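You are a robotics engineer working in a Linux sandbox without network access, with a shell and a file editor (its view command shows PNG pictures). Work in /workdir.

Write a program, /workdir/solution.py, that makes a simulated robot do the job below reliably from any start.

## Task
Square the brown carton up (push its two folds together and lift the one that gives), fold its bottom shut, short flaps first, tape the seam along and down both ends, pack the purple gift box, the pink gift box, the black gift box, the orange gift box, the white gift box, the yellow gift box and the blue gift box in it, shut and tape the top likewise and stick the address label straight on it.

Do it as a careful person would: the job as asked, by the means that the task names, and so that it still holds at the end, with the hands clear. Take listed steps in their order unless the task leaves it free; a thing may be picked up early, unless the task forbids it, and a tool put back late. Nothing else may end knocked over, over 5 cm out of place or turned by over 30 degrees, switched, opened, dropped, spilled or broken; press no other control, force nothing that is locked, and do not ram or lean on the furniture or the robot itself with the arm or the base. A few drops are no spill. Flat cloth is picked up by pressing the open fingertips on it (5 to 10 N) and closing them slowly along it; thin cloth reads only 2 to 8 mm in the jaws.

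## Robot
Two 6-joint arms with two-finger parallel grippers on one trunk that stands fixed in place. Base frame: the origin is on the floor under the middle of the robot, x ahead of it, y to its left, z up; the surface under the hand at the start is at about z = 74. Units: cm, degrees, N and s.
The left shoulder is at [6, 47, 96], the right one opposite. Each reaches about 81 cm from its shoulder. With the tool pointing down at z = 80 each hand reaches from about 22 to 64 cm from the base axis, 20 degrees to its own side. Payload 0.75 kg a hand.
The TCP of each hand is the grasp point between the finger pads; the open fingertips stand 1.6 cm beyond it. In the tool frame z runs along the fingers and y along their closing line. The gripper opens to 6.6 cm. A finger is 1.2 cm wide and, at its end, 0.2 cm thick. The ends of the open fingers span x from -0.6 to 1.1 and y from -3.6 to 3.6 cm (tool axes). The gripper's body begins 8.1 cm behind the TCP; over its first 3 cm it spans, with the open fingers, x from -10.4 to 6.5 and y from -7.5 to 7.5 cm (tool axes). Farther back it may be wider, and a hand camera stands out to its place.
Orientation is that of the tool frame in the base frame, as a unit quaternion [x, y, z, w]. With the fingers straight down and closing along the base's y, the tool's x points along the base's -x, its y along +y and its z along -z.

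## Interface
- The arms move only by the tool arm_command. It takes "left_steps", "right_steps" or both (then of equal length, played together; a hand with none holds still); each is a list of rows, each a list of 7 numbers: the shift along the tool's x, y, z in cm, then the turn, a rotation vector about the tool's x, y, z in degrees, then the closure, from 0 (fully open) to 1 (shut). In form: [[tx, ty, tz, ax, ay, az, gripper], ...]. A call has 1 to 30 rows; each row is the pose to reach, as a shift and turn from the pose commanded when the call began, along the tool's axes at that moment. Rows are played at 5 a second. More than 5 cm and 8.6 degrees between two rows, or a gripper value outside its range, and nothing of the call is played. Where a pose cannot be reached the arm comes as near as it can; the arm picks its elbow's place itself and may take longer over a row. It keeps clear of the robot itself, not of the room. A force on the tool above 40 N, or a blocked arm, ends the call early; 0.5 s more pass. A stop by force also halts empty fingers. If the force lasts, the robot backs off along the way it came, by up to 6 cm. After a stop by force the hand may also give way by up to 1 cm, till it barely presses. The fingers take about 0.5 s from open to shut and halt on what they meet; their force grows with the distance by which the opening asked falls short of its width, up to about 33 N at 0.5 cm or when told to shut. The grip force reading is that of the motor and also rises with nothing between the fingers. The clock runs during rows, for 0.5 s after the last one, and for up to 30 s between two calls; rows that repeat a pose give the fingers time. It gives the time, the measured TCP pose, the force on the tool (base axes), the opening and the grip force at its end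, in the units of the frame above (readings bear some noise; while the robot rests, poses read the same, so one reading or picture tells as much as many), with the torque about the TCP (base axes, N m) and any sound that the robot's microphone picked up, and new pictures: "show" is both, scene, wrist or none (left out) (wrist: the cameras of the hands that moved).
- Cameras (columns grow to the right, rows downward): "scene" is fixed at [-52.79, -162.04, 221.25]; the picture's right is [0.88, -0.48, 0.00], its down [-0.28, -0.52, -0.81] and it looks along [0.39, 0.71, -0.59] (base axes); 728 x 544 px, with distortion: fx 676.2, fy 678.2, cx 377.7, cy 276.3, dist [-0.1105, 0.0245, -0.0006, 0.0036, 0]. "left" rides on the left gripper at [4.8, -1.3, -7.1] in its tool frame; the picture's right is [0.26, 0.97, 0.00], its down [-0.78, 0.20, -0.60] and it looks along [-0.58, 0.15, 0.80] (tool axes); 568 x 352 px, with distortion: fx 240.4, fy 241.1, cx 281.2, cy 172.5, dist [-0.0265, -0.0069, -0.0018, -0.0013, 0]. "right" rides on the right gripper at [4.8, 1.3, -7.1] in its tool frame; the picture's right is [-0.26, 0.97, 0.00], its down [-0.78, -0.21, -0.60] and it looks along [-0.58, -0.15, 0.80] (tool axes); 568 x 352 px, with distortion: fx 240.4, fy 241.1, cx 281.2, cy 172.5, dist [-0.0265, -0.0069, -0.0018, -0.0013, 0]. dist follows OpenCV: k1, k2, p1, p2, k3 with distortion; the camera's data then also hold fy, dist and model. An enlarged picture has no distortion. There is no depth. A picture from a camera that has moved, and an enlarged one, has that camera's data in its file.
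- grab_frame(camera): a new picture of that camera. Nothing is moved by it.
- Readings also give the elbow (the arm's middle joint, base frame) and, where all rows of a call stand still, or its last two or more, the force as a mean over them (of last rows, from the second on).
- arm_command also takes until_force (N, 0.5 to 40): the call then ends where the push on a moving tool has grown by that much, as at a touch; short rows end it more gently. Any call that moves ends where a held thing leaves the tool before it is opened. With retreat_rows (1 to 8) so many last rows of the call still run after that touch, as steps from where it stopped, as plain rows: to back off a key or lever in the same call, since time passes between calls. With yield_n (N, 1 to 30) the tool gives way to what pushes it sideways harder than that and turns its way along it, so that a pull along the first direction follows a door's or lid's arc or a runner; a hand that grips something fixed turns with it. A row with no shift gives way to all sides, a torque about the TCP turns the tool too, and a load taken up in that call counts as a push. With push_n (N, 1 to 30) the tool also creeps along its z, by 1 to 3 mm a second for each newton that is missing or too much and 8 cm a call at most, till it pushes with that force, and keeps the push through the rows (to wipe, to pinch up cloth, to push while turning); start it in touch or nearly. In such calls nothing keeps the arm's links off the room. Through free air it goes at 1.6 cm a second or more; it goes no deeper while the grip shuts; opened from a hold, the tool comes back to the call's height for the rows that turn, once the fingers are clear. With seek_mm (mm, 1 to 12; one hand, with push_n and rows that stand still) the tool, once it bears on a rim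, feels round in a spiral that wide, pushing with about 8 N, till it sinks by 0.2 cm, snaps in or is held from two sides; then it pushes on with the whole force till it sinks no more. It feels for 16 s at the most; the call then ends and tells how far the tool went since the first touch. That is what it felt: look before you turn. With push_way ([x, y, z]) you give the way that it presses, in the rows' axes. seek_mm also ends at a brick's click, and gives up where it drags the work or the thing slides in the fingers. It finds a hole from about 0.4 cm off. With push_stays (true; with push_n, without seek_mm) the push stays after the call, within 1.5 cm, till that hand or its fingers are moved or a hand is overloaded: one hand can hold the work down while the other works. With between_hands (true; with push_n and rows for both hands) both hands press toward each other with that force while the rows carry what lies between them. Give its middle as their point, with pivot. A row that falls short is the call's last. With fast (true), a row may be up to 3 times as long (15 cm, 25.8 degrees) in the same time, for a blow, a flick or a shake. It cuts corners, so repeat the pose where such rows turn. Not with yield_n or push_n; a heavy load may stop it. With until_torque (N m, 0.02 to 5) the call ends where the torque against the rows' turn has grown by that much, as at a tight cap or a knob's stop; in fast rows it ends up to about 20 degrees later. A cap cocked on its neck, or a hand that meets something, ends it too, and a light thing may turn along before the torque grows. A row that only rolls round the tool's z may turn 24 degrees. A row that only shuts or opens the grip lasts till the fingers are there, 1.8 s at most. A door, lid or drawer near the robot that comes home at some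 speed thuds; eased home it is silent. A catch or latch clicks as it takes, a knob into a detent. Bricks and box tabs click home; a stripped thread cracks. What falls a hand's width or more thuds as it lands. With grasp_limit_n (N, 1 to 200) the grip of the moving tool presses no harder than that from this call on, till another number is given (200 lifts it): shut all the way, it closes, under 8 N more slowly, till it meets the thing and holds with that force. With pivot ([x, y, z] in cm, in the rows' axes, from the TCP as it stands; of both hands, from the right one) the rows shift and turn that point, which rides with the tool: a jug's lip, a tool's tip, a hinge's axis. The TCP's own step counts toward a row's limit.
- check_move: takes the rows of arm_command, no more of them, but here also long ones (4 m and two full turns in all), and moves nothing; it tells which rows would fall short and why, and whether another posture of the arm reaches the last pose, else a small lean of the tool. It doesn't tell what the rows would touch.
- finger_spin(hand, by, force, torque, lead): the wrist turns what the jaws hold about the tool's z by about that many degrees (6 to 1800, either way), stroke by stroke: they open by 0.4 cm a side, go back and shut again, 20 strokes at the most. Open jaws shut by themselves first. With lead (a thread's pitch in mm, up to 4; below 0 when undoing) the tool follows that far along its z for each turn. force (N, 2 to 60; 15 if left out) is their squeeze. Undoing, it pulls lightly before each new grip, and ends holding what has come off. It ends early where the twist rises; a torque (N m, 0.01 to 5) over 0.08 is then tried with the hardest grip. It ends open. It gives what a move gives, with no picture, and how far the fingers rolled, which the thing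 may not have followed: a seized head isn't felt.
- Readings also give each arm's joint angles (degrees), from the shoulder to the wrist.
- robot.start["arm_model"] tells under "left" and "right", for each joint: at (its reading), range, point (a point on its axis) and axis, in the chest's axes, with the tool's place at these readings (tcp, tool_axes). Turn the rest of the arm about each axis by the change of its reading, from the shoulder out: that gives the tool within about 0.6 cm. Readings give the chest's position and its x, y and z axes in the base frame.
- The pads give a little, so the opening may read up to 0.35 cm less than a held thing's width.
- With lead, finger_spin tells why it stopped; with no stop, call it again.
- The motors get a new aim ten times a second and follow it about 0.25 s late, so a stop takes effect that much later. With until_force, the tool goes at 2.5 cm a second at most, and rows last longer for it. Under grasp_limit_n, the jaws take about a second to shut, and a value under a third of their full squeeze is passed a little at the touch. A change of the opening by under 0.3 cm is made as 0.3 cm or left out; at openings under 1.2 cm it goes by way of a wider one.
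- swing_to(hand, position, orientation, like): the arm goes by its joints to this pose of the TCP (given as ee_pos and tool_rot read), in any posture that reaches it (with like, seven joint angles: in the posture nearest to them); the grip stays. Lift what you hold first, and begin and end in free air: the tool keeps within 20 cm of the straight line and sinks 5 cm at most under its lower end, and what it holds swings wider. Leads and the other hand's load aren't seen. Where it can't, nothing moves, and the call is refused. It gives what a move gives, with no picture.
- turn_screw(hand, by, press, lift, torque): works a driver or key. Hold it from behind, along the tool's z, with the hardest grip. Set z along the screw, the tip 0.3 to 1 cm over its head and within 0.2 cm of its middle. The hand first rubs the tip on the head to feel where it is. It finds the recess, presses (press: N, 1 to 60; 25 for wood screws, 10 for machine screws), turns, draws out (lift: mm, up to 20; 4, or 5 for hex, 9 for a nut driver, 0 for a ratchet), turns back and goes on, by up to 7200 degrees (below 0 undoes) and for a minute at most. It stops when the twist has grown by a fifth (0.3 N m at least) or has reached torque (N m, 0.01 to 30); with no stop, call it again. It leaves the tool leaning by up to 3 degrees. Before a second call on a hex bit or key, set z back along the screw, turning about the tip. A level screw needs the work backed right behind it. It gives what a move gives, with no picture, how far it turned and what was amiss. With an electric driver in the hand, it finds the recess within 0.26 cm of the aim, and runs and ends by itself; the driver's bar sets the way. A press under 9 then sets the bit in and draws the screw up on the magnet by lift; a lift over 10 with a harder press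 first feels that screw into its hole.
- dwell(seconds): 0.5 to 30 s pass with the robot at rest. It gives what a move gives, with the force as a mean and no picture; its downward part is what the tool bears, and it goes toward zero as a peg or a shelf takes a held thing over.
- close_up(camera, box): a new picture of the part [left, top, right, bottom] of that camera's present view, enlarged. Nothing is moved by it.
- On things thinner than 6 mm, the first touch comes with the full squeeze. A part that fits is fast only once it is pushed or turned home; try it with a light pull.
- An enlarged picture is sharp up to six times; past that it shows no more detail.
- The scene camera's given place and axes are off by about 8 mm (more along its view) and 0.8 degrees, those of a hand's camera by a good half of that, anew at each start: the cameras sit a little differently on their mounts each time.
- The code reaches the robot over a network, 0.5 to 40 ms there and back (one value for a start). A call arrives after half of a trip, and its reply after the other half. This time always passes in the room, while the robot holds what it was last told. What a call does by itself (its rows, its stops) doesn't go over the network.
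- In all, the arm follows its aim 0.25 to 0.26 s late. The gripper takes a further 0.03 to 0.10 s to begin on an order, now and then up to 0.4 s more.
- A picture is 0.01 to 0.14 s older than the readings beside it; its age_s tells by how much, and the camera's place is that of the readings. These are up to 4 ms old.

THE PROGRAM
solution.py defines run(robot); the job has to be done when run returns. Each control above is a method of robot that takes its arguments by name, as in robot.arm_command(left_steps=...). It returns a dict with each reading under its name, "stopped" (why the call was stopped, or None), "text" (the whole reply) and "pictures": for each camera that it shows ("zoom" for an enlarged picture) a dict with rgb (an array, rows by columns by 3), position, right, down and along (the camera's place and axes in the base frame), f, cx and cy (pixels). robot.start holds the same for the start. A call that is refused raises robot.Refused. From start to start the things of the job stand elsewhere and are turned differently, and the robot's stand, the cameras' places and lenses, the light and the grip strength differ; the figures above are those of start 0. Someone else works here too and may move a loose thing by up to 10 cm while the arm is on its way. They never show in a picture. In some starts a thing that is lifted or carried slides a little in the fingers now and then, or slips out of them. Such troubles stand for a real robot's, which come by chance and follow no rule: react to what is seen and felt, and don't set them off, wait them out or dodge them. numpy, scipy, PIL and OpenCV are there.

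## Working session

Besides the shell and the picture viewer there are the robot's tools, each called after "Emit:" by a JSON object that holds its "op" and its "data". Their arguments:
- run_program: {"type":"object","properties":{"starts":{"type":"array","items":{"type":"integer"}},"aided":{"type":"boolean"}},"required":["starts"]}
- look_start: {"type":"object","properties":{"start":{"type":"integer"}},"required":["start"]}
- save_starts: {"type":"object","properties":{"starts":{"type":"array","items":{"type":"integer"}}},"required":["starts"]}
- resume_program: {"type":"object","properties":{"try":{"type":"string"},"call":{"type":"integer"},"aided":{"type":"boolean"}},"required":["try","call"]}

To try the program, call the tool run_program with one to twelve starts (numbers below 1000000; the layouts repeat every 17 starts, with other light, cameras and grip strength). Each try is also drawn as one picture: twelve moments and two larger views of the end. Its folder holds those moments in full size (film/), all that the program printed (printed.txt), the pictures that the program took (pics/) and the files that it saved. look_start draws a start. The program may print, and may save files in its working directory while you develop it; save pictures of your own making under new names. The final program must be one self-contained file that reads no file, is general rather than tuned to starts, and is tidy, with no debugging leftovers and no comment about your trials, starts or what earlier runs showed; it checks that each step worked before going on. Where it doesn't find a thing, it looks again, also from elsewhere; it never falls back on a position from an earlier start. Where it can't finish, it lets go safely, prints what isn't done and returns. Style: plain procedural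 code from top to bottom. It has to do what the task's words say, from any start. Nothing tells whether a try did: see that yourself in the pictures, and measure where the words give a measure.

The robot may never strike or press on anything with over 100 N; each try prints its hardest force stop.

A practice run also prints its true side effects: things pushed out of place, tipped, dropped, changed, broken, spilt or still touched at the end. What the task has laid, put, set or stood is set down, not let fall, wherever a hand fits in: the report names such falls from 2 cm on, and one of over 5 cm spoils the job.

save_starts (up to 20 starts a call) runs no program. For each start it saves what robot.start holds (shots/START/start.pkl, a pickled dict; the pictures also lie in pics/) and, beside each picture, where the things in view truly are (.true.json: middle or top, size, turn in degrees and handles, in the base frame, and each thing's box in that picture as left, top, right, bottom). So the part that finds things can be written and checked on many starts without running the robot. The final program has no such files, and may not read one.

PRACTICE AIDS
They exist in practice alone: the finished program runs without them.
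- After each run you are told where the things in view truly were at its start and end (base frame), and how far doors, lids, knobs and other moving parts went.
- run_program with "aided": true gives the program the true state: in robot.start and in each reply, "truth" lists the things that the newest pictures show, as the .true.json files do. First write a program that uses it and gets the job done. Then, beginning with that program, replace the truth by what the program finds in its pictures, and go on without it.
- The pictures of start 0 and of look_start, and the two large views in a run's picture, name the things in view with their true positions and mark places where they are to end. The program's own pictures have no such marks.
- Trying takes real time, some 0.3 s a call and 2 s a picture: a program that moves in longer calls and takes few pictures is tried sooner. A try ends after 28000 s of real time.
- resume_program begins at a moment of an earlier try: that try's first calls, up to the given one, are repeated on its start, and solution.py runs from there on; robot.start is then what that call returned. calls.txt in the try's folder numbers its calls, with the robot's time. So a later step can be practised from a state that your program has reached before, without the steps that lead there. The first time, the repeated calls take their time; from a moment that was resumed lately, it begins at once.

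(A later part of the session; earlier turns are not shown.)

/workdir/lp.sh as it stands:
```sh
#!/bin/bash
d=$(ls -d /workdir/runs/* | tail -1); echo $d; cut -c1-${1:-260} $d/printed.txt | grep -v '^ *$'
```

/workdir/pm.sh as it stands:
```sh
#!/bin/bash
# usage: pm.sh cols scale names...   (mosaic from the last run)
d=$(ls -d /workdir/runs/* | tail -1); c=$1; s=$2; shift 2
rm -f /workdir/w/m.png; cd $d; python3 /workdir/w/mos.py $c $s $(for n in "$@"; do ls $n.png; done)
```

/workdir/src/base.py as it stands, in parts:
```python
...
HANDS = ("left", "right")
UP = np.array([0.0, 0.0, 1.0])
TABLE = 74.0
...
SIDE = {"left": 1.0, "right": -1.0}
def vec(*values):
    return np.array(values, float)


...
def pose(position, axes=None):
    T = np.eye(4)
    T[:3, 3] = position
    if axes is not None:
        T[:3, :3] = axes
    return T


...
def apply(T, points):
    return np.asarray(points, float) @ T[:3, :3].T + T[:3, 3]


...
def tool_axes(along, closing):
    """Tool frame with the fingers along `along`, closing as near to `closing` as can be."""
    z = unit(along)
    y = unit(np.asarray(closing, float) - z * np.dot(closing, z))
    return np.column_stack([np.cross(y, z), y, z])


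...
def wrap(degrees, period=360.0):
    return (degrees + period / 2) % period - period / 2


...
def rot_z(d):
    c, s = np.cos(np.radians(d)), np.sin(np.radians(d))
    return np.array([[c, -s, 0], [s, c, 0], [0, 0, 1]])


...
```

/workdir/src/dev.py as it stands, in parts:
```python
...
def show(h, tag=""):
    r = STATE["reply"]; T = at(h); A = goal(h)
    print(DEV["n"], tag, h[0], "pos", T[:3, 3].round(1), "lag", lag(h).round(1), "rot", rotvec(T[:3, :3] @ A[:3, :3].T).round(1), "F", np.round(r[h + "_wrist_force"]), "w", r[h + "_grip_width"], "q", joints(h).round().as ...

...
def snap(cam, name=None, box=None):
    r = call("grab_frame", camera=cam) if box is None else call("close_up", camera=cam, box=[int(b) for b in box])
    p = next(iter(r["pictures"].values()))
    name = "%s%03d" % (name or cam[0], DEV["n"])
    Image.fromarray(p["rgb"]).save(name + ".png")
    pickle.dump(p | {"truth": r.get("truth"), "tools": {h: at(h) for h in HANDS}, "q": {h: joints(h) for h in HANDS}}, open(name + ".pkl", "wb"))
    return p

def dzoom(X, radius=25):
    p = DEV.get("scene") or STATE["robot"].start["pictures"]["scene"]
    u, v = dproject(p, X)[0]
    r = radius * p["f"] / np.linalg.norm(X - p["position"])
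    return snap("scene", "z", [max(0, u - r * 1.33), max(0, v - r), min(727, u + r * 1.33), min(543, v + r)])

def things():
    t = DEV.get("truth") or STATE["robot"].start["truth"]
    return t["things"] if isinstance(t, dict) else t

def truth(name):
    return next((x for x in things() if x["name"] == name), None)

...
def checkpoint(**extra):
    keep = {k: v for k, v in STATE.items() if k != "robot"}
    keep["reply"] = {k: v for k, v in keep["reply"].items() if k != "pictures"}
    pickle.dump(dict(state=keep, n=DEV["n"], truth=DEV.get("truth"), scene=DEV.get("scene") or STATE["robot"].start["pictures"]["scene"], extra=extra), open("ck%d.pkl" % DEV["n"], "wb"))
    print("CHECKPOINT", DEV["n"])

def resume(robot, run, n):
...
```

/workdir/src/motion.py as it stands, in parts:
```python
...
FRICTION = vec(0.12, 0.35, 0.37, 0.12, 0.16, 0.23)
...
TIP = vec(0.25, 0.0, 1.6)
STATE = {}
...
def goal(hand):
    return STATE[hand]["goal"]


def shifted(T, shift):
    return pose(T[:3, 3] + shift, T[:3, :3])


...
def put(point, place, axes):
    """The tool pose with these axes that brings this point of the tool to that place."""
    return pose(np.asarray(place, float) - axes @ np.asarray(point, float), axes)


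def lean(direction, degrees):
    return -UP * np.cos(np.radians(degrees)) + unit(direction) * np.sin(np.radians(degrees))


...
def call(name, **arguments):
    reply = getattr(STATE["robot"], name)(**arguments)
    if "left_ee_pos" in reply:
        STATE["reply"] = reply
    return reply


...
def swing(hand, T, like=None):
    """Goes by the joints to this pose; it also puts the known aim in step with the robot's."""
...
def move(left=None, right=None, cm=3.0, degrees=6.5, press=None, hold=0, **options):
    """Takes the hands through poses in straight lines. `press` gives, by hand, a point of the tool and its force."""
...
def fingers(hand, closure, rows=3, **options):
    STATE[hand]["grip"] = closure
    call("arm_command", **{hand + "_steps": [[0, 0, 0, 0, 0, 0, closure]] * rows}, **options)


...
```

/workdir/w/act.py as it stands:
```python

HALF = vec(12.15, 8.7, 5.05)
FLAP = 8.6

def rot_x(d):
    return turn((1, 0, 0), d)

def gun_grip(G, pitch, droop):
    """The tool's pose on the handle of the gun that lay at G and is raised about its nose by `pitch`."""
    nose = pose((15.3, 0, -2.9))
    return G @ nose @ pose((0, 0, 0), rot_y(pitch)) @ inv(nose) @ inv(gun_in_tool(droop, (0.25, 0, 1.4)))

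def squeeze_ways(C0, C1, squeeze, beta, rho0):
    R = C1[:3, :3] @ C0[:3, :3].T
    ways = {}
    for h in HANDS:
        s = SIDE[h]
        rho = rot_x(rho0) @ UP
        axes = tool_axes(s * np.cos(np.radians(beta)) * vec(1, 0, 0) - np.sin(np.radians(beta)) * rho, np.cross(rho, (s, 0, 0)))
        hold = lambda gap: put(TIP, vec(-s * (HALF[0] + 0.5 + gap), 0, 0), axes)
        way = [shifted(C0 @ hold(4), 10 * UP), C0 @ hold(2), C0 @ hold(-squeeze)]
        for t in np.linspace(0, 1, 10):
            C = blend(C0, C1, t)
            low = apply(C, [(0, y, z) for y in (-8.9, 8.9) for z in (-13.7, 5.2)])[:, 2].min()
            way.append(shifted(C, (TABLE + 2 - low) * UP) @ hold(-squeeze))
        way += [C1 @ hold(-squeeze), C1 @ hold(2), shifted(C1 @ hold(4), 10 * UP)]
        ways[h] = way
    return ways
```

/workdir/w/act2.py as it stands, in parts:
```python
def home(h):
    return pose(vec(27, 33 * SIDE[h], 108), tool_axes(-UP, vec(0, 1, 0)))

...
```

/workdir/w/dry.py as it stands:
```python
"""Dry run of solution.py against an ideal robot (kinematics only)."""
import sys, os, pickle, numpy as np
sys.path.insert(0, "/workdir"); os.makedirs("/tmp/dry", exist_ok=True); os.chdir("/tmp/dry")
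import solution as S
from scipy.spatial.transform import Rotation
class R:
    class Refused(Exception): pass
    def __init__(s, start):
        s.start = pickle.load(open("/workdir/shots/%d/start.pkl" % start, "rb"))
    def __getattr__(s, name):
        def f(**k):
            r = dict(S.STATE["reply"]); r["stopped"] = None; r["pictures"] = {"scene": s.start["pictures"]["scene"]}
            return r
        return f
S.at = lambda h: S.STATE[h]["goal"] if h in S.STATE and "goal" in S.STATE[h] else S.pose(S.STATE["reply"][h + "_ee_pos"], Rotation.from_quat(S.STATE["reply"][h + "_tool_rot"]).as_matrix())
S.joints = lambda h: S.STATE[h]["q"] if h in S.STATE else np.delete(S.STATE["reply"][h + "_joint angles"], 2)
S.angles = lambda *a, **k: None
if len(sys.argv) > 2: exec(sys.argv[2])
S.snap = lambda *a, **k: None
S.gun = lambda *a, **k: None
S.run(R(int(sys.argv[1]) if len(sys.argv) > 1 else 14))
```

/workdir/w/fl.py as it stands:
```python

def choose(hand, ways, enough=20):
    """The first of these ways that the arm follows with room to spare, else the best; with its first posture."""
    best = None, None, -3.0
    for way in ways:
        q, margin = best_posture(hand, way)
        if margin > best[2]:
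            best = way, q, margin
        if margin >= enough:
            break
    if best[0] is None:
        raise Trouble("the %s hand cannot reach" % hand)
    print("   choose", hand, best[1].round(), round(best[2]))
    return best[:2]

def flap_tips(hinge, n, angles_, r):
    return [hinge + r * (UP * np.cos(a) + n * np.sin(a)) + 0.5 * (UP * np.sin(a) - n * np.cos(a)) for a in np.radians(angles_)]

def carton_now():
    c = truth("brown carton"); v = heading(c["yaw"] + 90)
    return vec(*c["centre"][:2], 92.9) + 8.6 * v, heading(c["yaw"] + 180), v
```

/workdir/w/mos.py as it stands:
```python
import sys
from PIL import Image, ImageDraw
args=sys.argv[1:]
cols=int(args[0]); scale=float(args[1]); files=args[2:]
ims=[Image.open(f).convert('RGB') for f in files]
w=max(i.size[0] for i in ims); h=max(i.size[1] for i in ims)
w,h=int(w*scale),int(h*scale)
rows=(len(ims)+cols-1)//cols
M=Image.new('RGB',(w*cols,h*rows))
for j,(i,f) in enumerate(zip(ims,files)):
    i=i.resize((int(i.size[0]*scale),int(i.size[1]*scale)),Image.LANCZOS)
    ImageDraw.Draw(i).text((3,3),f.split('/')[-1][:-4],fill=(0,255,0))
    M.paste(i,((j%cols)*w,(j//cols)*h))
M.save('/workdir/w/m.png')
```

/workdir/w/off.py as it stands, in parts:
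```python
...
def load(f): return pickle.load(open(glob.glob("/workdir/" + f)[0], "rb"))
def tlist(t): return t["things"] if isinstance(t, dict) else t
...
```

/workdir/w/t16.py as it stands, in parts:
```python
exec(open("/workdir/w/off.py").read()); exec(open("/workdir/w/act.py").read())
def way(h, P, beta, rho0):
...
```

```bash
cd /workdir && ./pm.sh 2 0.9 z203 z205; ./lp.sh 200 | sed -n 15,22p; ls runs/061_start14/film; cat runs/061_start14/calls.txt | tail -30 | cut -c1-150
```

```text
    207 C ([30.4, -7.8, 87.6], -60.0, 90); bB 90; fB 90; i ([37.9, -3.4, 92.1], -60.0, None); lB 90; lW 87; rB 90; rW 87
stopped: stopped in row 13 (left hand): the force on the tool passed its limit at 40 N (the readings are from after the stop); the commanded pose is now the measured one
210  l pos [39.4  7.8 96.5] lag [ 0.1 -0.  -0. ] rot [ 0.1 -0.1  0.4] F [ 2. -2. -1.] w 6.18 q [ 29  25 102 -95 -64  91]
210  r pos [ 42.1 -16.7  91.8] lag [0. 0. 0.] rot [0. 0. 0.] F [0. 0. 1.] w 6.59 q [17 34 94 69 81 92]
    211 C ([31.4, -7.2, 87.6], -60.0, 90); bB 90; fB 90; i ([39.0, -2.8, 92.1], -60.0, None); lB 90; lW 87; rB 90; rW 87
stopped: stopped in row 8 (left hand): the force on the tool passed its limit at 40 N (the readings are from after the stop); the commanded pose is now the measured one
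214  l pos [41.4  8.1 96.9] lag [ 0.  -0.  -0.1] rot [ 0.2 -0.1  0.3] F [ 0. -1. -1.] w 6.18 q [ 27  30  94 -96 -71  94]
214  r pos [ 42.7 -16.6  91.4] lag [-0.  0.  0.] rot [ 0.1 -0.  -0.1] F [ 1. -0.  2.] w 6.59 q [16 36 94 74 82 96]
00_259s.png
01_259s.png
02_273s.png
03_273s.png
04_273s.png
05_273s.png
06_287s.png
07_287s.png
08_287s.png
09_287s.png
10_290s.png
11_290s.png
190 255.0 s close_up
191 257.4 s arm_command
192 258.9 s arm_command
193 258.9 s close_up
194 260.4 s arm_command
195 262.0 s arm_command
196 263.7 s swing_to
197 267.3 s swing_to
198 268.9 s swing_to
199 271.0 s swing_to
200 272.7 s arm_command
201 272.7 s close_up
202 274.1 s arm_command
203 274.1 s close_up
204 275.3 s arm_command
205 275.3 s close_up
206 278.7 s arm_command
207 278.7 s close_up
208 282.0 s arm_command
209 282.7 s swing_to
210 283.4 s swing_to
211 283.5 s close_up
212 285.7 s arm_command
213 286.4 s swing_to
214 287.1 s swing_to
215 287.1 s close_up
216 288.9 s arm_command
217 289.6 s swing_to
218 290.4 s swing_to
219 290.4 s close_up
```

View /workdir/w/m.png

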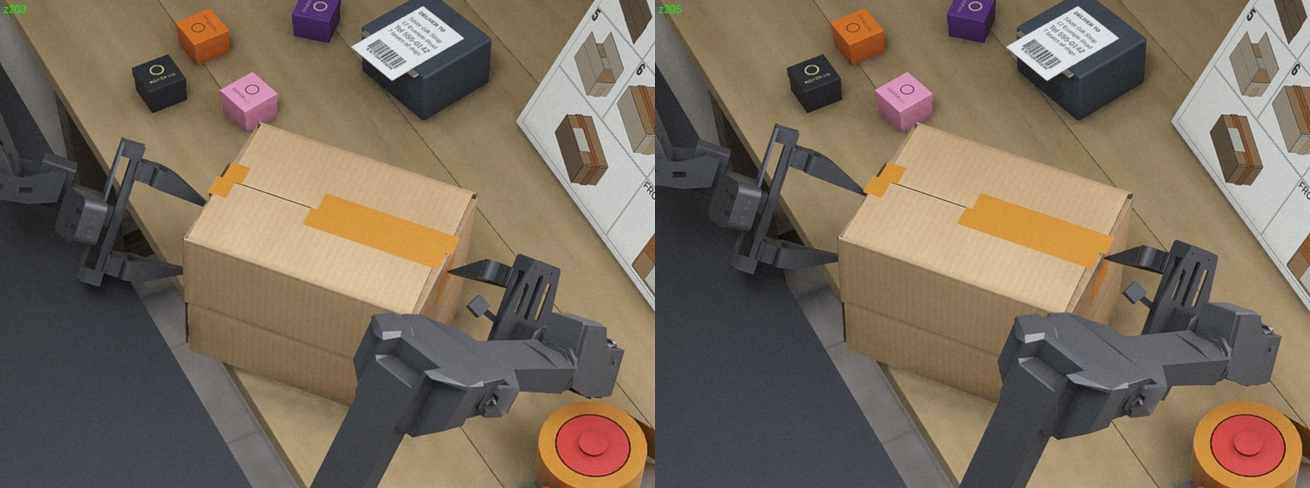

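```bash
cd /workdir && python3 - <<'EOF'
exec(open("/workdir/w/off.py").read())
for n in (201,203,205,207):
    p = load("runs/061*/z%d.pkl" % n)
    print(n, [(t["name"].replace("brown carton",""), t.get("centre", t.get("top")), t.get("axis")) for t in tlist(p["truth"]) if "carton" in t["name"]])
    for h in HANDS: print("   ", h, apply(p["tools"][h], [(0.25, 3.4, 1.6), (0.25, -3.4, 1.6)]).round(1).tolist())
EOF
```

```text
201 [('', [29.1, -9.0, 87.6], None), (' inside', [36.0, -3.7, 92.1], None), (' right wall', [43.6, -13.6, 87.6], [0.0, 0.0, 1.0]), (' left wall', [28.7, 5.7, 87.6], [0.0, 0.0, 1.0]), (' right bottom flap', [41.1, -10.1, 92.3], [-0.81, -0.58, 0.0]), (' left bottom flap', [31.2, 2.2, 92.3], [0.81, 0.58, 0.0]), (' right top flap', [43.6, -13.7, 78.7], [0.81, 0.58, 0.0]), (' left top flap', [28.7, 5.7, 78.7], [-0.81, -0.58, 0.0])]
    left [[27.5, 8.2, 89.8], [23.4, 5.1, 85.4]]
    right [[45.4, -14.8, 89.9], [41.3, -18.0, 85.5]]
203 [('', [29.5, -9.8, 88.5], None), (' inside', [36.3, -4.4, 93.0], None), (' right wall', [44.2, -13.6, 87.6], [0.05, -0.06, 1.0]), (' left wall', [28.4, 4.8, 89.5], [0.05, -0.06, 1.0]), (' right bottom flap', [41.8, -10.5, 92.6], [-0.78, -0.62, 0.0]), (' left top flap', [28.0, 5.4, 80.6], [-0.78, -0.62, 0.0]), (' left bottom flap', [31.3, 1.2, 93.8], [0.78, 0.62, 0.0]), (' right top flap', [43.8, -13.1, 78.6], [0.78, 0.62, 0.0])]
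    left [[28.9, 6.3, 89.4], [24.8, 3.0, 85.0]]
    right [[45.1, -13.9, 89.6], [40.9, -17.0, 85.2]]
205 [('', [29.6, -9.5, 88.3], None), (' inside', [36.4, -4.2, 92.8], None), (' right wall', [44.2, -13.6, 87.6], [0.04, -0.05, 1.0]), (' left wall', [28.7, 5.1, 89.1], [0.04, -0.05, 1.0]), (' right bottom flap', [41.8, -10.4, 92.5], [-0.79, -0.61, 0.0]), (' left bottom flap', [31.5, 1.5, 93.5], [0.79, 0.61, 0.0]), (' left top flap', [28.4, 5.6, 80.1], [-0.79, -0.61, 0.0]), (' right top flap', [43.9, -13.2, 78.6], [0.79, 0.61, 0.0])]
    left [[29.0, 6.2, 91.3], [24.9, 3.0, 87.0]]
    right [[45.2, -13.9, 91.7], [41.0, -17.0, 87.3]]
207 [('', [30.4, -7.8, 87.6], None), (' inside', [37.9, -3.4, 92.1], None), (' left bottom flap', [33.9, 3.0, 92.3], [0.88, 0.47, 0.0]), (' right bottom flap', [42.1, -10.4, 92.3], [-0.88, -0.47, 0.0]), (' left wall', [31.9, 6.9, 87.6], [0.0, 0.0, 1.0]), (' right wall', [44.2, -14.2, 87.6], [0.0, 0.0, 1.0]), (' front bottom flap', [34.1, -5.6, 92.7], [-0.5, 0.86, 0.0]), (' back bottom flap', [42.0, -1.8, 92.7], [0.5, -0.86, 0.0])]
    left [[35.8, 7.7, 93.4], [29.5, 5.2, 93.4]]
    right [[44.1, -14.0, 93.6], [37.8, -16.4, 93.6]]
```

```bash
cd /workdir && cat > w/e37.py <<'EOF'

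def where(tag):
    snap("scene")
    print("   ", tag, round(STATE["reply"]["time_s"], 1), [(t["name"][13:], t.get("centre", t.get("top"))) for t in things() if t["name"] in ("brown carton right wall", "brown carton left wall", "brown carton inside")])

def trial(robot):
    resume(robot, 59, 193)
    move(left=shifted(goal("left"), 10 * UP)); fingers("left", 0)
    C0 = pose((36, -3.7, 87.6), rot_z(-52))
    for h in HANDS: swing(h, home(h))
    for grip, beta, squeeze in ((0.0, 40, 0.6), (1.0, 40, 0.6), (0.0, 40, 1.2)):
        W = {}
        for h in HANDS:
            s = SIDE[h]
            def way(flip):
                axes = tool_axes(s * np.cos(np.radians(beta)) * vec(1, 0, 0) - np.sin(np.radians(beta)) * UP, flip * vec(0, 1, 0))
                hold = lambda gap: C0 @ put(TIP, vec(-s * (HALF[0] + 0.4 + gap), 0, 0), axes)
                return [shifted(hold(4), 10 * UP), hold(2), hold(-squeeze), shifted(hold(-squeeze), 4 * UP)]
            W[h], q = choose(h, [way(1), way(-1)])
            STATE[h]["grip"] = grip
            if squeeze == 0.6 and grip == 0: swing(h, W[h][0], q)
        L, R = W["left"], W["right"]
        move(left=L[1], right=R[1], hold=3); move(left=L[2], right=R[2], cm=1); show("left"); show("right"); where("squeezed")
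        move(left=L[3], right=R[3], cm=4); where("lifted"); call("dwell", seconds=1); where("later"); call("dwell", seconds=2); where("later")
        move(left=L[2], right=R[2], cm=2); move(left=L[1], right=R[1]); where("down")
        c = truth("brown carton inside"); C0 = pose((*c["top"][:2], 87.6), rot_z(c["yaw"]))
EOF
./mk.sh src/base.py src/motion.py src/dev.py w/fl.py w/gun.py w/act.py w/act2.py w/e37.py
```

```text
510 /workdir/solution.py
```

Emit:
{"op": "resume_program", "data": {"try": "059_start14", "call": 193, "aided": true}}

```text
start 14: the program ran to its end; ended at 291 s after 30 calls; force stops 0; side effects: none; picture: runs/062_start14/film.png
truly, at the start (base frame, cm): brown carton middle [45.9, 2.7, 74.2], turned -89.0 degrees; purple gift box middle [57.8, 40.5, 75.9], turned -136.0 degrees; brown carton inside top [41.4, 2.6, 82.8], turned -89.0 degrees; pink gift box middle [43.4, 30.6, 75.9], turned -79.0 degrees; black gift box middle [35.3, 38.9, 75.9], turned 1.0 degrees; orange gift box middle [43.5, 44.0, 75.9], turned 94.0 degrees; white gift box middle [33.1, -46.1, 75.9], turned 173.0 degrees; yellow gift box middle [46.2, -47.7, 75.9], turned 86.0 degrees; blue gift box middle [57.9, -45.5, 75.9], turned 121.0 degrees; address label middle [62.5, 25.3, 81.5], turned -79.0 degrees; brown carton left bottom flap middle [36.9, 6.1, 74.9], turned to 0.0 degrees (shut 90.0, open 0.0); brown carton back bottom flap middle [36.8, -14.4, 75.2], turned to 0.0 degrees (shut 90.0, open 0.0); brown carton left wall middle [45.9, 6.2, 74.9], turned to 2.0 degrees (shut 90.0, open 0.0); brown carton right bottom flap middle [37.2, -17.9, 74.5], turned to -0.0 degrees (shut 90.0, open 0.0); brown carton front bottom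 flap middle [36.5, 2.5, 74.2], turned to 0.0 degrees (shut 90.0, open 0.0); brown carton back wall middle [46.2, -14.3, 75.2], turned to 178.0 degrees (shut 90.0, open 0.0)
truly, at the end (base frame, cm): brown carton middle [29.8, -9.1, 87.6], turned -46.0 degrees; purple gift box middle [57.8, 40.5, 75.9], turned -136.0 degrees; brown carton inside top [36.1, -3.1, 92.1], turned -46.0 degrees; pink gift box middle [43.4, 30.6, 75.9], turned -79.0 degrees; black gift box middle [35.3, 38.9, 75.9], turned 1.0 degrees; orange gift box middle [43.5, 44.0, 75.9], turned 94.0 degrees; white gift box middle [33.1, -46.1, 75.9], turned 173.0 degrees; yellow gift box middle [46.2, -47.7, 75.9], turned 86.0 degrees; blue gift box middle [57.6, -46.4, 75.9], turned 121.0 degrees; address label middle [62.5, 25.3, 81.5], turned -79.0 degrees; brown carton left wall middle [27.8, 5.5, 87.6], turned to 87.7 degrees (shut 90.0, open 0.0); brown carton right wall middle [44.8, -12.1, 87.6], turned to 87.7 degrees (shut 90.0, open 0.0); brown carton right bottom flap middle [41.9, -8.9, 92.3], turned to 90.0 degrees (shut 90.0, open 0.0); brown carton left bottom flap middle [30.7, 2.2, 92.3], turned to 90.0 degrees (shut 90.0, open 0.0); brown carton right top flap middle [44.8, -12.2, 78.7], turned to -1.1 degrees (shut 90.0, open 0.0); brown carton front bottom flap middle [32.9, -6.1, 92.7], turned to 90.1 degrees (shut 90.0, open 0.0)
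truly, parts that move: brown carton left bottom flap turns from 90 (shut) to 0 (open) degrees: 0 at the start, 0 to 90 on the way, 90 at the end; brown carton back bottom flap turns from 90 (shut) to 0 (open) degrees: 0 at the start, 0 to 90.3 on the way, 90.3 at the end; brown carton left wall turns from 90 (shut) to 0 (open) degrees: 2 at the start, 2 to 87.7 on the way, 87.7 at the end; brown carton right bottom flap turns from 90 (shut) to 0 (open) degrees: -0 at the start, -0 to 90 on the way, 90 at the end; brown carton front bottom flap turns from 90 (shut) to 0 (open) degrees: 0 at the start, 0 to 90.2 on the way, 90.1 at the end; brown carton back wall turns from 90 (shut) to 0 (open) degrees: 178 at the start, 92.3 to 178 on the way, 92.3 at the end; brown carton right wall turns from 90 (shut) to 0 (open) degrees: 87.7 at the start, 87.7 to 87.7 on the way, 87.7 at the end; brown carton right top flap turns from 90 (shut) to 0 (open) degrees: -1.1 at the start, -1.1 to -1.1 on the way, -1.1 at the end
 7.2 87.9] lag [-0.3  0.3 -0.6] rot [ 0.8  0.4 -0.4] F [-8. 11.  2.] w 0.0 q [  66   11  130 -132   14  -39]
213  r pos [ 44.8 -14.9  88.4] lag [ 0.6 -0.8 -0. ] rot [-0.4 -0.6 -0.9] F [14. -3. -2.] w 0.0 q [23 43 72 48 84 62]
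    squeezed 283.2 [('inside', [36.2, -3.0, 92.1]), ('left wall', [27.9, 5.4, 87.6]), ('right wall', [45.0, -11.9, 87.6])]
    lifted 284.4 [('inside', [36.3, -3.2, 92.1]), ('left wall', [28.0, 5.3, 87.6]), ('right wall', [45.0, -12.2, 87.6])]
    later 286.1 [('inside', [36.3, -3.3, 92.1]), ('left wall', [28.1, 5.3, 87.6]), ('right wall', [45.0, -12.2, 87.6])]
    later 288.9 [('inside', [36.3, -3.3, 92.1]), ('left wall', [28.1, 5.2, 87.6]), ('right wall', [45.1, -12.2, 87.6])]
    down 291.0 [('inside', [36.1, -3.1, 92.1]), ('left wall', [27.8, 5.5, 87.6]), ('right wall', [44.8, -12.1, 87.6])]
   choose left [  75.   -9.  129.  121.  -26. -105.] 25
   choose right [  21.   50.   39.   48.  108. -104.] 18
TROUBLE 223 the right hand cannot reach [ 47. -15.  89.]
```

```bash
cd /workdir && ./lp.sh 170 | grep -v choose | head -16
```

```text
/workdir/runs/062_start14
201  l pos [27.4  7.3 87.9] lag [-0.4  0.5 -0.6] rot [0.7 1.2 0.5] F [-9. 12.  1.] w 6.59 q [  66   11  130 -129   14  -40]
201  r pos [ 45.  -15.2  88.4] lag [ 0.8 -1.  -0.1] rot [-0.5 -0.6 -1.3] F [14. -4. -2.] w 6.59 q [22 43 72 48 84 62]
    squeezed 273.0 [('inside', [36.0, -3.6, 92.1]), ('right wall', [43.6, -13.6, 87.6]), ('left wall', [28.9, 5.8, 87.6])]
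    lifted 274.1 [('inside', [36.1, -3.9, 92.1]), ('right wall', [43.6, -13.9, 87.6]), ('left wall', [29.0, 5.6, 87.6])]
    later 275.9 [('inside', [36.1, -3.9, 92.1]), ('right wall', [43.6, -14.0, 87.6]), ('left wall', [29.1, 5.6, 87.6])]
    later 278.6 [('inside', [36.2, -4.0, 92.1]), ('right wall', [43.7, -14.0, 87.6]), ('left wall', [29.1, 5.5, 87.6])]
    down 280.5 [('inside', [36.0, -3.6, 92.1]), ('right wall', [43.6, -13.5, 87.6]), ('left wall', [28.8, 5.8, 87.6])]
213  l pos [27.5  7.2 87.9] lag [-0.3  0.3 -0.6] rot [ 0.8  0.4 -0.4] F [-8. 11.  2.] w 0.0 q [  66   11  130 -132   14  -39]
213  r pos [ 44.8 -14.9  88.4] lag [ 0.6 -0.8 -0. ] rot [-0.4 -0.6 -0.9] F [14. -3. -2.] w 0.0 q [23 43 72 48 84 62]
    squeezed 283.2 [('inside', [36.2, -3.0, 92.1]), ('left wall', [27.9, 5.4, 87.6]), ('right wall', [45.0, -11.9, 87.6])]
    lifted 284.4 [('inside', [36.3, -3.2, 92.1]), ('left wall', [28.0, 5.3, 87.6]), ('right wall', [45.0, -12.2, 87.6])]
    later 286.1 [('inside', [36.3, -3.3, 92.1]), ('left wall', [28.1, 5.3, 87.6]), ('right wall', [45.0, -12.2, 87.6])]
    later 288.9 [('inside', [36.3, -3.3, 92.1]), ('left wall', [28.1, 5.2, 87.6]), ('right wall', [45.1, -12.2, 87.6])]
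    down 291.0 [('inside', [36.1, -3.1, 92.1]), ('left wall', [27.8, 5.5, 87.6]), ('right wall', [44.8, -12.1, 87.6])]
TROUBLE 223 the right hand cannot reach [ 47. -15.  89.]
```

```bash
cd /workdir && cat > w/e37.py <<'EOF'

def where(tag):
    snap("scene")
    print("   ", tag, round(STATE["reply"]["time_s"], 1), [(t["name"][13:16], t.get("centre", t.get("top"))) for t in things() if t["name"] in ("brown carton right wall", "brown carton left wall", "brown carton inside")], [np.round(STATE["reply"][h + "_wrist_force"]).tolist() for h in HANDS])

def trial(robot):
    resume(robot, 59, 193)
    move(left=shifted(goal("left"), 10 * UP)); fingers("left", 0)
    C0 = pose((36, -3.7, 87.6), rot_z(-52))
    for mode in ("tips", "pads", "backs"):
        W = {}
        for h in HANDS:
            swing(h, home(h))
            s = SIDE[h]; n = s * vec(1, 0, 0)
            def way(flip):
                if mode == "tips": axes, point, z = tool_axes(lean(n, 50), flip * vec(0, 1, 0)), TIP, 0
                if mode == "pads": axes, point, z = tool_axes(lean(n, 40), flip * n), vec(0.25, -flip * 3.3, 1.6), 2.4
                if mode == "backs": axes, point, z = tool_axes(lean(n, 20), flip * n), vec(0.25, flip * 0.2, 1.6), -1
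                hold = lambda gap: C0 @ put(point, vec(-s * (HALF[0] + 0.3 + gap), 0, z), axes)
                return [shifted(hold(3), 10 * UP), hold(2), hold(-0.6), shifted(hold(-0.6), 3 * UP), hold(-1.5), shifted(hold(-1.5), 3 * UP)]
            W[h], q = choose(h, [way(1), way(-1)])
            STATE[h]["grip"] = float(mode == "backs")
            swing(h, W[h][0], q)
        L, R = W["left"], W["right"]
        move(left=L[1], right=R[1], hold=3); move(left=L[2], right=R[2], cm=1); where(mode + " squeezed")
        if mode == "tips":
            y = C0[:3, 1] * 2
            move(left=shifted(L[2], -y), right=shifted(R[2], -y), cm=0.1); where("slow"); move(left=L[2], right=R[2], cm=2); where("fast")
        else:
            move(left=L[3], right=R[3], cm=1); where("lifted"); call("dwell", seconds=2); where("later"); move(left=L[2], right=R[2], cm=2)
        move(left=L[4], right=R[4], cm=1); move(left=L[5], right=R[5], cm=1); where("hard lifted"); move(left=L[4], right=R[4], cm=1)
        move(left=L[:2][::-1], right=R[:2][::-1]); snap("scene")
        c = truth("brown carton inside"); C0 = pose((*c["top"][:2], 87.6), rot_z(c["yaw"]))
EOF
./mk.sh src/base.py src/motion.py src/dev.py w/fl.py w/gun.py w/act.py w/act2.py w/e37.py; sed -i 's/^S.gun = .*/S.gun = S.where = lambda *a, **k: None/' w/dry.py; python3 w/dry.py | cut -c1-200
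```

```text
517 /workdir/solution.py
   choose left [  68.   -8.  129.  -50.   16. -121.] 16
   choose right [20. 38. 60. 47. 98. 71.] 26
   choose left [ 66.  -5. 109. -15.  37. -67.] 34
   choose right [ 26.  34.  54.  40. 100.  -8.] 26
   choose left [ 64.   3. 104.  -5.  53. -75.] 34
   choose right [30. 32. 60. 20. 90. -9.] 34
                                                                                                                                                                                                        
```

Emit:
{"op": "resume_program", "data": {"try": "059_start14", "call": 193, "aided": true}}

```text
start 14: the program ran to its end; ended at 327 s after 55 calls; force stops 0; side effects: none; picture: runs/063_start14/film.png
truly, at the start (base frame, cm): brown carton middle [45.9, 2.7, 74.2], turned -89.0 degrees; purple gift box middle [57.8, 40.5, 75.9], turned -136.0 degrees; brown carton inside top [41.4, 2.6, 82.8], turned -89.0 degrees; pink gift box middle [43.4, 30.6, 75.9], turned -79.0 degrees; black gift box middle [35.3, 38.9, 75.9], turned 1.0 degrees; orange gift box middle [43.5, 44.0, 75.9], turned 94.0 degrees; white gift box middle [33.1, -46.1, 75.9], turned 173.0 degrees; yellow gift box middle [46.2, -47.7, 75.9], turned 86.0 degrees; blue gift box middle [57.9, -45.5, 75.9], turned 121.0 degrees; address label middle [62.5, 25.3, 81.5], turned -79.0 degrees; brown carton left bottom flap middle [36.9, 6.1, 74.9], turned to 0.0 degrees (shut 90.0, open 0.0); brown carton back bottom flap middle [36.8, -14.4, 75.2], turned to 0.0 degrees (shut 90.0, open 0.0); brown carton left wall middle [45.9, 6.2, 74.9], turned to 2.0 degrees (shut 90.0, open 0.0); brown carton right bottom flap middle [37.2, -17.9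, 74.5], turned to -0.0 degrees (shut 90.0, open 0.0); brown carton front bottom flap middle [36.5, 2.5, 74.2], turned to 0.0 degrees (shut 90.0, open 0.0); brown carton back wall middle [46.2, -14.3, 75.2], turned to 178.0 degrees (shut 90.0, open 0.0)
truly, at the end (base frame, cm): brown carton middle [29.5, -9.0, 87.6], turned -53.0 degrees; purple gift box middle [57.8, 40.5, 75.9], turned -136.0 degrees; brown carton inside top [36.4, -3.7, 92.1], turned -53.0 degrees; pink gift box middle [43.4, 30.6, 75.9], turned -79.0 degrees; black gift box middle [35.3, 38.9, 75.9], turned 1.0 degrees; orange gift box middle [43.5, 44.0, 75.9], turned 94.0 degrees; white gift box middle [33.1, -46.1, 75.9], turned 173.0 degrees; yellow gift box middle [46.2, -47.7, 75.9], turned 86.0 degrees; blue gift box middle [57.6, -46.4, 75.9], turned 121.0 degrees; address label middle [62.5, 25.3, 81.5], turned -79.0 degrees; brown carton right bottom flap middle [41.5, -10.1, 92.3], turned to 89.9 degrees (shut 90.0, open 0.0); brown carton left bottom flap middle [31.7, 2.2, 92.3], turned to 89.9 degrees (shut 90.0, open 0.0); brown carton right wall middle [44.0, -13.6, 87.6], turned to 87.7 degrees (shut 90.0, open 0.0); brown carton left wall middle [29.2, 5.7, 87.6], turned to 87.7 degrees (shut 90.0, open 0.0); brown carton back bottom flap middle [40.2, -1.6, 92.7], turned to 90.2 degrees (shut 90.0, open 0.0); brown carton front bottom flap middle [32.9, -6.3, 92.7], turned to 90.1 degrees (shut 90.0, open 0.0)
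truly, parts that move: brown carton left bottom flap turns from 90 (shut) to 0 (open) degrees: 0 at the start, 0 to 90 on the way, 89.9 at the end; brown carton back bottom flap turns from 90 (shut) to 0 (open) degrees: 0 at the start, 0 to 90.3 on the way, 90.2 at the end; brown carton left wall turns from 90 (shut) to 0 (open) degrees: 2 at the start, 2 to 87.7 on the way, 87.7 at the end; brown carton right bottom flap turns from 90 (shut) to 0 (open) degrees: -0 at the start, -0 to 90 on the way, 89.9 at the end; brown carton front bottom flap turns from 90 (shut) to 0 (open) degrees: 0 at the start, 0 to 90.2 on the way, 90.1 at the end; brown carton back wall turns from 90 (shut) to 0 (open) degrees: 178 at the start, 92.3 to 178 on the way, 92.3 at the end; brown carton right wall turns from 90 (shut) to 0 (open) degrees: 87.7 at the start, 87.7 to 87.7 on the way, 87.7 at the end; brown carton right top flap turns from 90 (shut) to 0 (open) degrees: -1.1 at the start, -1.1 to -1.1 on the way, -1.1 at the end
.0, -4.0, -4.0]]
    later 299.9 [('ins', [36.3, -3.7, 95.0]), ('rig', [44.0, -13.6, 90.6]), ('lef', [29.1, 5.7, 90.4])] [[-4.0, 4.0, -4.0], [4.0, -5.0, -5.0]]
    hard lifted 303.0 [('ins', [36.5, -4.0, 94.6]), ('rig', [44.3, -13.9, 90.4]), ('lef', [29.3, 5.3, 89.8])] [[-8.0, 11.0, -6.0], [8.0, -11.0, -3.0]]
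   choose left [ 64.   3. 104.  -5.  53. -76.] 34
   choose right [30. 33. 59. 20. 91. -9.] 33
    backs squeezed 317.1 [('ins', [36.3, -3.8, 92.1]), ('rig', [44.0, -13.7, 87.6]), ('lef', [29.1, 5.5, 87.6])] [[-11.0, 16.0, 4.0], [14.0, -4.0, -2.0]]
    lifted 318.4 [('ins', [36.4, -3.8, 94.8]), ('rig', [44.1, -13.8, 90.6]), ('lef', [29.3, 5.5, 90.1])] [[-6.0, 8.0, -5.0], [5.0, -8.0, -4.0]]
    later 321.2 [('ins', [36.5, -3.8, 94.9]), ('rig', [44.2, -13.8, 90.7]), ('lef', [29.3, 5.5, 90.3])] [[-6.0, 9.0, -5.0], [7.0, -7.0, -2.0]]
    hard lifted 324.3 [('ins', [36.8, -4.3, 94.6]), ('rig', [44.5, -14.4, 90.5]), ('lef', [29.7, 5.0, 89.7])] [[-10.0, 15.0, -5.0], [9.0, -14.0, -4.0]]
```

```bash
cd /workdir && ./lp.sh 190 | grep -v choose | head -16
```

```text
/workdir/runs/063_start14
    tips squeezed 273.0 [('ins', [36.1, -3.6, 92.1]), ('rig', [43.6, -13.6, 87.6]), ('lef', [28.9, 5.9, 87.6])] [[-9.0, 14.0, 1.0], [14.0, -5.0, -2.0]]
    slow 278.0 [('ins', [36.2, -3.8, 92.1]), ('rig', [43.7, -13.8, 87.6]), ('lef', [29.1, 5.7, 87.6])] [[-8.0, 15.0, 3.0], [13.0, -4.0, -2.0]]
    fast 278.9 [('ins', [36.2, -3.9, 92.1]), ('rig', [43.7, -13.9, 87.6]), ('lef', [29.1, 5.6, 87.6])] [[-3.0, 2.0, -3.0], [-2.0, -11.0, 0.0]]
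    hard lifted 281.1 [('ins', [36.4, -4.3, 92.2]), ('lef', [29.5, 5.3, 87.6]), ('rig', [43.7, -14.5, 87.8])] [[-12.0, 17.0, -2.0], [11.0, -16.0, -4.0]]
    pads squeezed 295.8 [('ins', [36.2, -3.7, 92.1]), ('rig', [43.9, -13.5, 87.6]), ('lef', [28.9, 5.7, 87.6])] [[-8.0, 12.0, 4.0], [12.0, -1.0, -0.0]]
    lifted 297.2 [('ins', [36.3, -3.6, 94.8]), ('rig', [43.9, -13.6, 90.5]), ('lef', [29.1, 5.8, 90.2])] [[-4.0, 6.0, -4.0], [4.0, -4.0, -4.0]]
    later 299.9 [('ins', [36.3, -3.7, 95.0]), ('rig', [44.0, -13.6, 90.6]), ('lef', [29.1, 5.7, 90.4])] [[-4.0, 4.0, -4.0], [4.0, -5.0, -5.0]]
    hard lifted 303.0 [('ins', [36.5, -4.0, 94.6]), ('rig', [44.3, -13.9, 90.4]), ('lef', [29.3, 5.3, 89.8])] [[-8.0, 11.0, -6.0], [8.0, -11.0, -3.0]]
    backs squeezed 317.1 [('ins', [36.3, -3.8, 92.1]), ('rig', [44.0, -13.7, 87.6]), ('lef', [29.1, 5.5, 87.6])] [[-11.0, 16.0, 4.0], [14.0, -4.0, -2.0]]
    lifted 318.4 [('ins', [36.4, -3.8, 94.8]), ('rig', [44.1, -13.8, 90.6]), ('lef', [29.3, 5.5, 90.1])] [[-6.0, 8.0, -5.0], [5.0, -8.0, -4.0]]
    later 321.2 [('ins', [36.5, -3.8, 94.9]), ('rig', [44.2, -13.8, 90.7]), ('lef', [29.3, 5.5, 90.3])] [[-6.0, 9.0, -5.0], [7.0, -7.0, -2.0]]
    hard lifted 324.3 [('ins', [36.8, -4.3, 94.6]), ('rig', [44.5, -14.4, 90.5]), ('lef', [29.7, 5.0, 89.7])] [[-10.0, 15.0, -5.0], [9.0, -14.0, -4.0]]
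```

```bash
cd /workdir && cat > w/e37.py <<'EOF'

def where(tag):
    snap("scene")
    print("   ", tag, [(t["name"][13:16], t.get("centre", t.get("top"))[2]) for t in things() if t["name"] in ("brown carton right wall", "brown carton left wall", "brown carton inside")], [np.round(STATE["reply"][h + "_wrist_force"]).tolist() for h in HANDS])

def trial(robot):
    resume(robot, 59, 193)
    move(left=shifted(goal("left"), 10 * UP)); fingers("left", 0)
    C0 = pose((36, -3.7, 87.6), rot_z(-52))
    for mode, tilt in (("flank", 15), ("flank", 24), ("flank", 32), ("flank", 41), ("backs", 30), ("backs", 42)):
        W = {}
        for h in HANDS:
            s = SIDE[h]; n = s * vec(1, 0, 0)
            def way(flip):
                if mode == "flank": axes, point, z = tool_axes(lean(n, tilt), flip * vec(0, 1, 0)), TIP, 1
                if mode == "backs": axes, point, z = tool_axes(lean(n, tilt), flip * n), vec(0.25, flip * 0.2, 1.6), 0
                hold = lambda gap: C0 @ put(point, vec(-s * (HALF[0] + 0.5 + gap + 0.5 * (tilt < 20)), 0, z), axes)
                return [shifted(hold(3), 10 * UP), hold(2), hold(-0.6), shifted(hold(-0.6), 3 * UP)]
            ways = [way(1), way(-1)]
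            if mode == "flank": ways = [w for w in ways if (w[0][:3, 0] @ (C0[:3, :3] @ n) < 0) == (h == "left")]
            W[h], q = choose(h, ways)
            STATE[h]["grip"] = float(mode == "backs")
            if tilt in (15, 30): swing(h, home(h))
            swing(h, W[h][0], q)
        L, R = W["left"], W["right"]
        move(left=L[1], right=R[1], hold=3); move(left=L[2], right=R[2], cm=1)
        move(left=L[3], right=R[3], cm=1); where("%s %d lifted" % (mode, tilt)); move(left=L[2], right=R[2], cm=2)
        move(left=L[:2][::-1], right=R[:2][::-1]); snap("scene")
        c = truth("brown carton inside"); C0 = pose((*c["top"][:2], 87.6), rot_z(c["yaw"]))
EOF
./mk.sh src/base.py src/motion.py src/dev.py w/fl.py w/gun.py w/act.py w/act2.py w/e37.py; python3 w/dry.py | cut -c1-200
```

```text
513 /workdir/solution.py
   choose left [64.  4. 97. -3. 64. 13.] 34
   choose right [31. 31. 57. 15. 93. 83.] 33
   choose left [ 64.   0. 105.  -6.  52.  15.] 34
   choose right [28. 32. 58. 24. 94. 81.] 32
   choose left [ 66.  -4. 112. -11.  41.  20.] 34
   choose right [25. 34. 58. 31. 95. 78.] 31
   choose left [ 67.  -7. 120. -20.  29.  29.] 25
   choose right [22. 36. 58. 39. 97. 75.] 29
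   choose left [ 66.  -3. 112. -10.  42. -70.] 34
   choose right [ 26.  34.  58.  29.  94. -12.] 32
   choose left [ 68.  -7. 123. -25.  25. -56.] 18
   choose right [ 22.  37.  59.  40.  96. -16.] 28
                                                                                                                                                                                                        
```

Emit:
{"op": "resume_program", "data": {"try": "059_start14", "call": 193, "aided": true}}

```text
start 14: the program ran to its end; ended at 330 s after 60 calls; force stops 0; side effects: none; picture: runs/064_start14/film.png
truly, at the start (base frame, cm): brown carton middle [45.9, 2.7, 74.2], turned -89.0 degrees; purple gift box middle [57.8, 40.5, 75.9], turned -136.0 degrees; brown carton inside top [41.4, 2.6, 82.8], turned -89.0 degrees; pink gift box middle [43.4, 30.6, 75.9], turned -79.0 degrees; black gift box middle [35.3, 38.9, 75.9], turned 1.0 degrees; orange gift box middle [43.5, 44.0, 75.9], turned 94.0 degrees; white gift box middle [33.1, -46.1, 75.9], turned 173.0 degrees; yellow gift box middle [46.2, -47.7, 75.9], turned 86.0 degrees; blue gift box middle [57.9, -45.5, 75.9], turned 121.0 degrees; address label middle [62.5, 25.3, 81.5], turned -79.0 degrees; brown carton left bottom flap middle [36.9, 6.1, 74.9], turned to 0.0 degrees (shut 90.0, open 0.0); brown carton back bottom flap middle [36.8, -14.4, 75.2], turned to 0.0 degrees (shut 90.0, open 0.0); brown carton left wall middle [45.9, 6.2, 74.9], turned to 2.0 degrees (shut 90.0, open 0.0); brown carton right bottom flap middle [37.2, -17.9, 74.5], turned to -0.0 degrees (shut 90.0, open 0.0); brown carton front bottom flap middle [36.5, 2.5, 74.2], turned to 0.0 degrees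 (shut 90.0, open 0.0); brown carton back wall middle [46.2, -14.3, 75.2], turned to 178.0 degrees (shut 90.0, open 0.0)
truly, at the end (base frame, cm): brown carton middle [29.4, -8.2, 87.6], turned -55.0 degrees; purple gift box middle [57.8, 40.5, 75.9], turned -136.0 degrees; brown carton inside top [36.6, -3.3, 92.1], turned -55.0 degrees; pink gift box middle [43.4, 30.6, 75.9], turned -79.0 degrees; black gift box middle [35.3, 38.9, 75.9], turned 1.0 degrees; orange gift box middle [43.5, 44.0, 75.9], turned 94.0 degrees; white gift box middle [33.1, -46.1, 75.9], turned 173.0 degrees; yellow gift box middle [46.2, -47.7, 75.9], turned 86.0 degrees; blue gift box middle [57.6, -46.4, 75.9], turned 121.0 degrees; address label middle [62.5, 25.3, 81.5], turned -79.0 degrees; brown carton right bottom flap middle [41.4, -9.9, 92.3], turned to 90.0 degrees (shut 90.0, open 0.0); brown carton left bottom flap middle [32.1, 2.8, 92.3], turned to 90.0 degrees (shut 90.0, open 0.0); brown carton left wall middle [29.8, 6.5, 87.6], turned to 87.7 degrees (shut 90.0, open 0.0); brown carton right wall middle [43.7, -13.5, 87.6], turned to 87.7 degrees (shut 90.0, open 0.0); brown carton back bottom flap middle [40.5, -1.3, 92.7], turned to 90.2 degrees (shut 90.0, open 0.0); brown carton front bottom flap middle [33.0, -5.8, 92.7], turned to 90.1 degrees (shut 90.0, open 0.0)
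truly, parts that move: brown carton left bottom flap turns from 90 (shut) to 0 (open) degrees: 0 at the start, 0 to 90 on the way, 90 at the end; brown carton back bottom flap turns from 90 (shut) to 0 (open) degrees: 0 at the start, 0 to 90.3 on the way, 90.2 at the end; brown carton left wall turns from 90 (shut) to 0 (open) degrees: 2 at the start, 2 to 87.7 on the way, 87.7 at the end; brown carton right bottom flap turns from 90 (shut) to 0 (open) degrees: -0 at the start, -0 to 90 on the way, 90 at the end; brown carton front bottom flap turns from 90 (shut) to 0 (open) degrees: 0 at the start, 0 to 90.2 on the way, 90.1 at the end; brown carton back wall turns from 90 (shut) to 0 (open) degrees: 178 at the start, 92.3 to 178 on the way, 92.3 at the end; brown carton right wall turns from 90 (shut) to 0 (open) degrees: 87.7 at the start, 87.7 to 87.7 on the way, 87.7 at the end; brown carton right top flap turns from 90 (shut) to 0 (open) degrees: -1.1 at the start, -1.1 to -1.1 on the way, -1.1 at the end
t [ 64.   0. 104.  -6.  52.  13.] 34
   choose right [28. 31. 60. 24. 93. 81.] 33
    flank 24 lifted [('ins', 92.1), ('lef', 87.6), ('rig', 87.6)] [[-6.0, 9.0, -4.0], [5.0, -7.0, -3.0]]
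   choose left [ 64.  -4. 112.  -8.  41.  14.] 34
   choose right [25. 32. 61. 31. 93. 79.] 33
    flank 32 lifted [('ins', 92.1), ('lef', 87.6), ('rig', 87.6)] [[-6.0, 10.0, -4.0], [5.0, -8.0, -3.0]]
   choose left [ 63.  -8. 120. -12.  27.  17.] 26
   choose right [21. 33. 64. 40. 94. 76.] 32
    flank 41 lifted [('ins', 92.1), ('rig', 87.6), ('lef', 87.6)] [[-4.0, 8.0, -5.0], [4.0, -8.0, -3.0]]
   choose left [ 62.  -3. 113.  -4.  41. -82.] 34
   choose right [ 25.  31.  64.  30.  90. -10.] 35
    backs 30 lifted [('ins', 94.9), ('rig', 90.4), ('lef', 90.4)] [[-2.0, 4.0, -5.0], [2.0, -3.0, -4.0]]
   choose left [ 62.  -8. 123. 169. -23. 105.] 6
   choose right [ 21.  33.  65.  41.  92. -15.] 31
    backs 42 lifted [('ins', 92.5), ('lef', 88.0), ('rig', 88.0)] [[-1.0, 3.0, -4.0], [0.0, -3.0, -3.0]]
```

```bash
cd /workdir && ./lp.sh 190 | grep -v choose | head -3
cat > w/act2.py <<'EOF'

def home(h):
    return pose(vec(27, 33 * SIDE[h], 108), tool_axes(-UP, vec(0, 1, 0)))

def yaw_of(T):
    return np.degrees(np.arctan2(T[1, 0], T[0, 0]))

def roll_ways(h, C0, C1, turn_by, rho0, flip, spot, tilt=28, squeeze=0.8):
    n = SIDE[h] * vec(1, 0, 0)
    axes = rot_x(rho0) @ tool_axes(lean(n, tilt), flip * n)
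    hold = lambda gap: put(vec(0.25, flip * 0.2, 1.6), spot - n * (HALF[0] + 0.3 + gap), axes)
    way = [shifted(C0 @ hold(3), 10 * UP), C0 @ hold(2), C0 @ hold(-squeeze)]
    for t in np.linspace(0, 1, 10):
        C = pose(C0[:3, 3] + t * (C1[:3, 3] - C0[:3, 3]), rot_z(t * wrap(yaw_of(C1) - yaw_of(C0))) @ C0[:3, :3] @ rot_x(turn_by * t))
        low = apply(C, [(0, y, z) for y in (-8.9, 8.9) for z in (-13.7, 5.2)])[:, 2].min()
        way.append(shifted(C, (TABLE + 2 - low) * UP) @ hold(-squeeze))
    return way + [C1 @ hold(-squeeze), C1 @ hold(2), shifted(C1 @ hold(3), 10 * UP)]

def tip_over(C0, C1, turn_by=-90, rho0=50):
    ways, qs = {}, {}
    for h in HANDS:
        ways[h], qs[h] = choose(h, [roll_ways(h, C0, C1, turn_by, rho0, flip, vec(0, 0, -1.2)) for flip in (1, -1)])
    for h in HANDS:
        STATE[h]["grip"] = 1.0
        swing(h, home(h)); swing(h, ways[h][0], qs[h])
    L, R = ways["left"], ways["right"]
    for a, b in ((1, 2), (2, 3), (3, 4), (4, 8), (8, 13), (13, 14), (14, 16)):
        move(left=L[a:b], right=R[a:b], cm=1.0 if a in (2, 13) else 2.0, degrees=4, hold=2 * (a == 1))
        if a > 2:
            dzoom(C0[:3, 3], 25); print(a, [(t["name"][13:], t.get("centre", t.get("top")), t.get("axis")) for t in things() if t["name"] in ("brown carton right wall", "brown carton left wall", "brown carton inside")], [np.round(STATE["reply"][h + "_wrist_force"]).tolist() for h in HANDS])
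EOF
cat > w/e36.py <<'EOF'

def trial(robot):
    resume(robot, 59, 193)
    move(left=shifted(goal("left"), 10 * UP))
    C0 = pose((36, -3.7, 87.6), rot_z(-52)); C1 = pose((39, -4, 82.9), rot_z(-90) @ rot_x(-90))
    tip_over(C0, C1)
    checkpoint()
EOF
./mk.sh src/base.py src/motion.py src/dev.py w/fl.py w/gun.py w/act.py w/act2.py w/e36.py; sed -i 's/^S.gun = .*/S.gun = S.where = S.dzoom = lambda *a, **k: None; S.things = lambda: []/' w/dry.py; python3 w/dry.py | grep -v '^[0-9]' | cut -c1-100
```

```text
/workdir/runs/064_start14
    flank 15 lifted [('ins', 93.9), ('lef', 90.3), ('rig', 88.5)] [[-3.0, 5.0, -4.0], [4.0, -4.0, -4.0]]
    flank 24 lifted [('ins', 92.1), ('lef', 87.6), ('rig', 87.6)] [[-6.0, 9.0, -4.0], [5.0, -7.0, -3.0]]
492 /workdir/solution.py
   choose left [ 86.  15. 105. -59.  73. -43.] 20
   choose right [ 22.  11. 110.  71.  42. -79.] 24
CHECKPOINT 205
                                                                                                    
```

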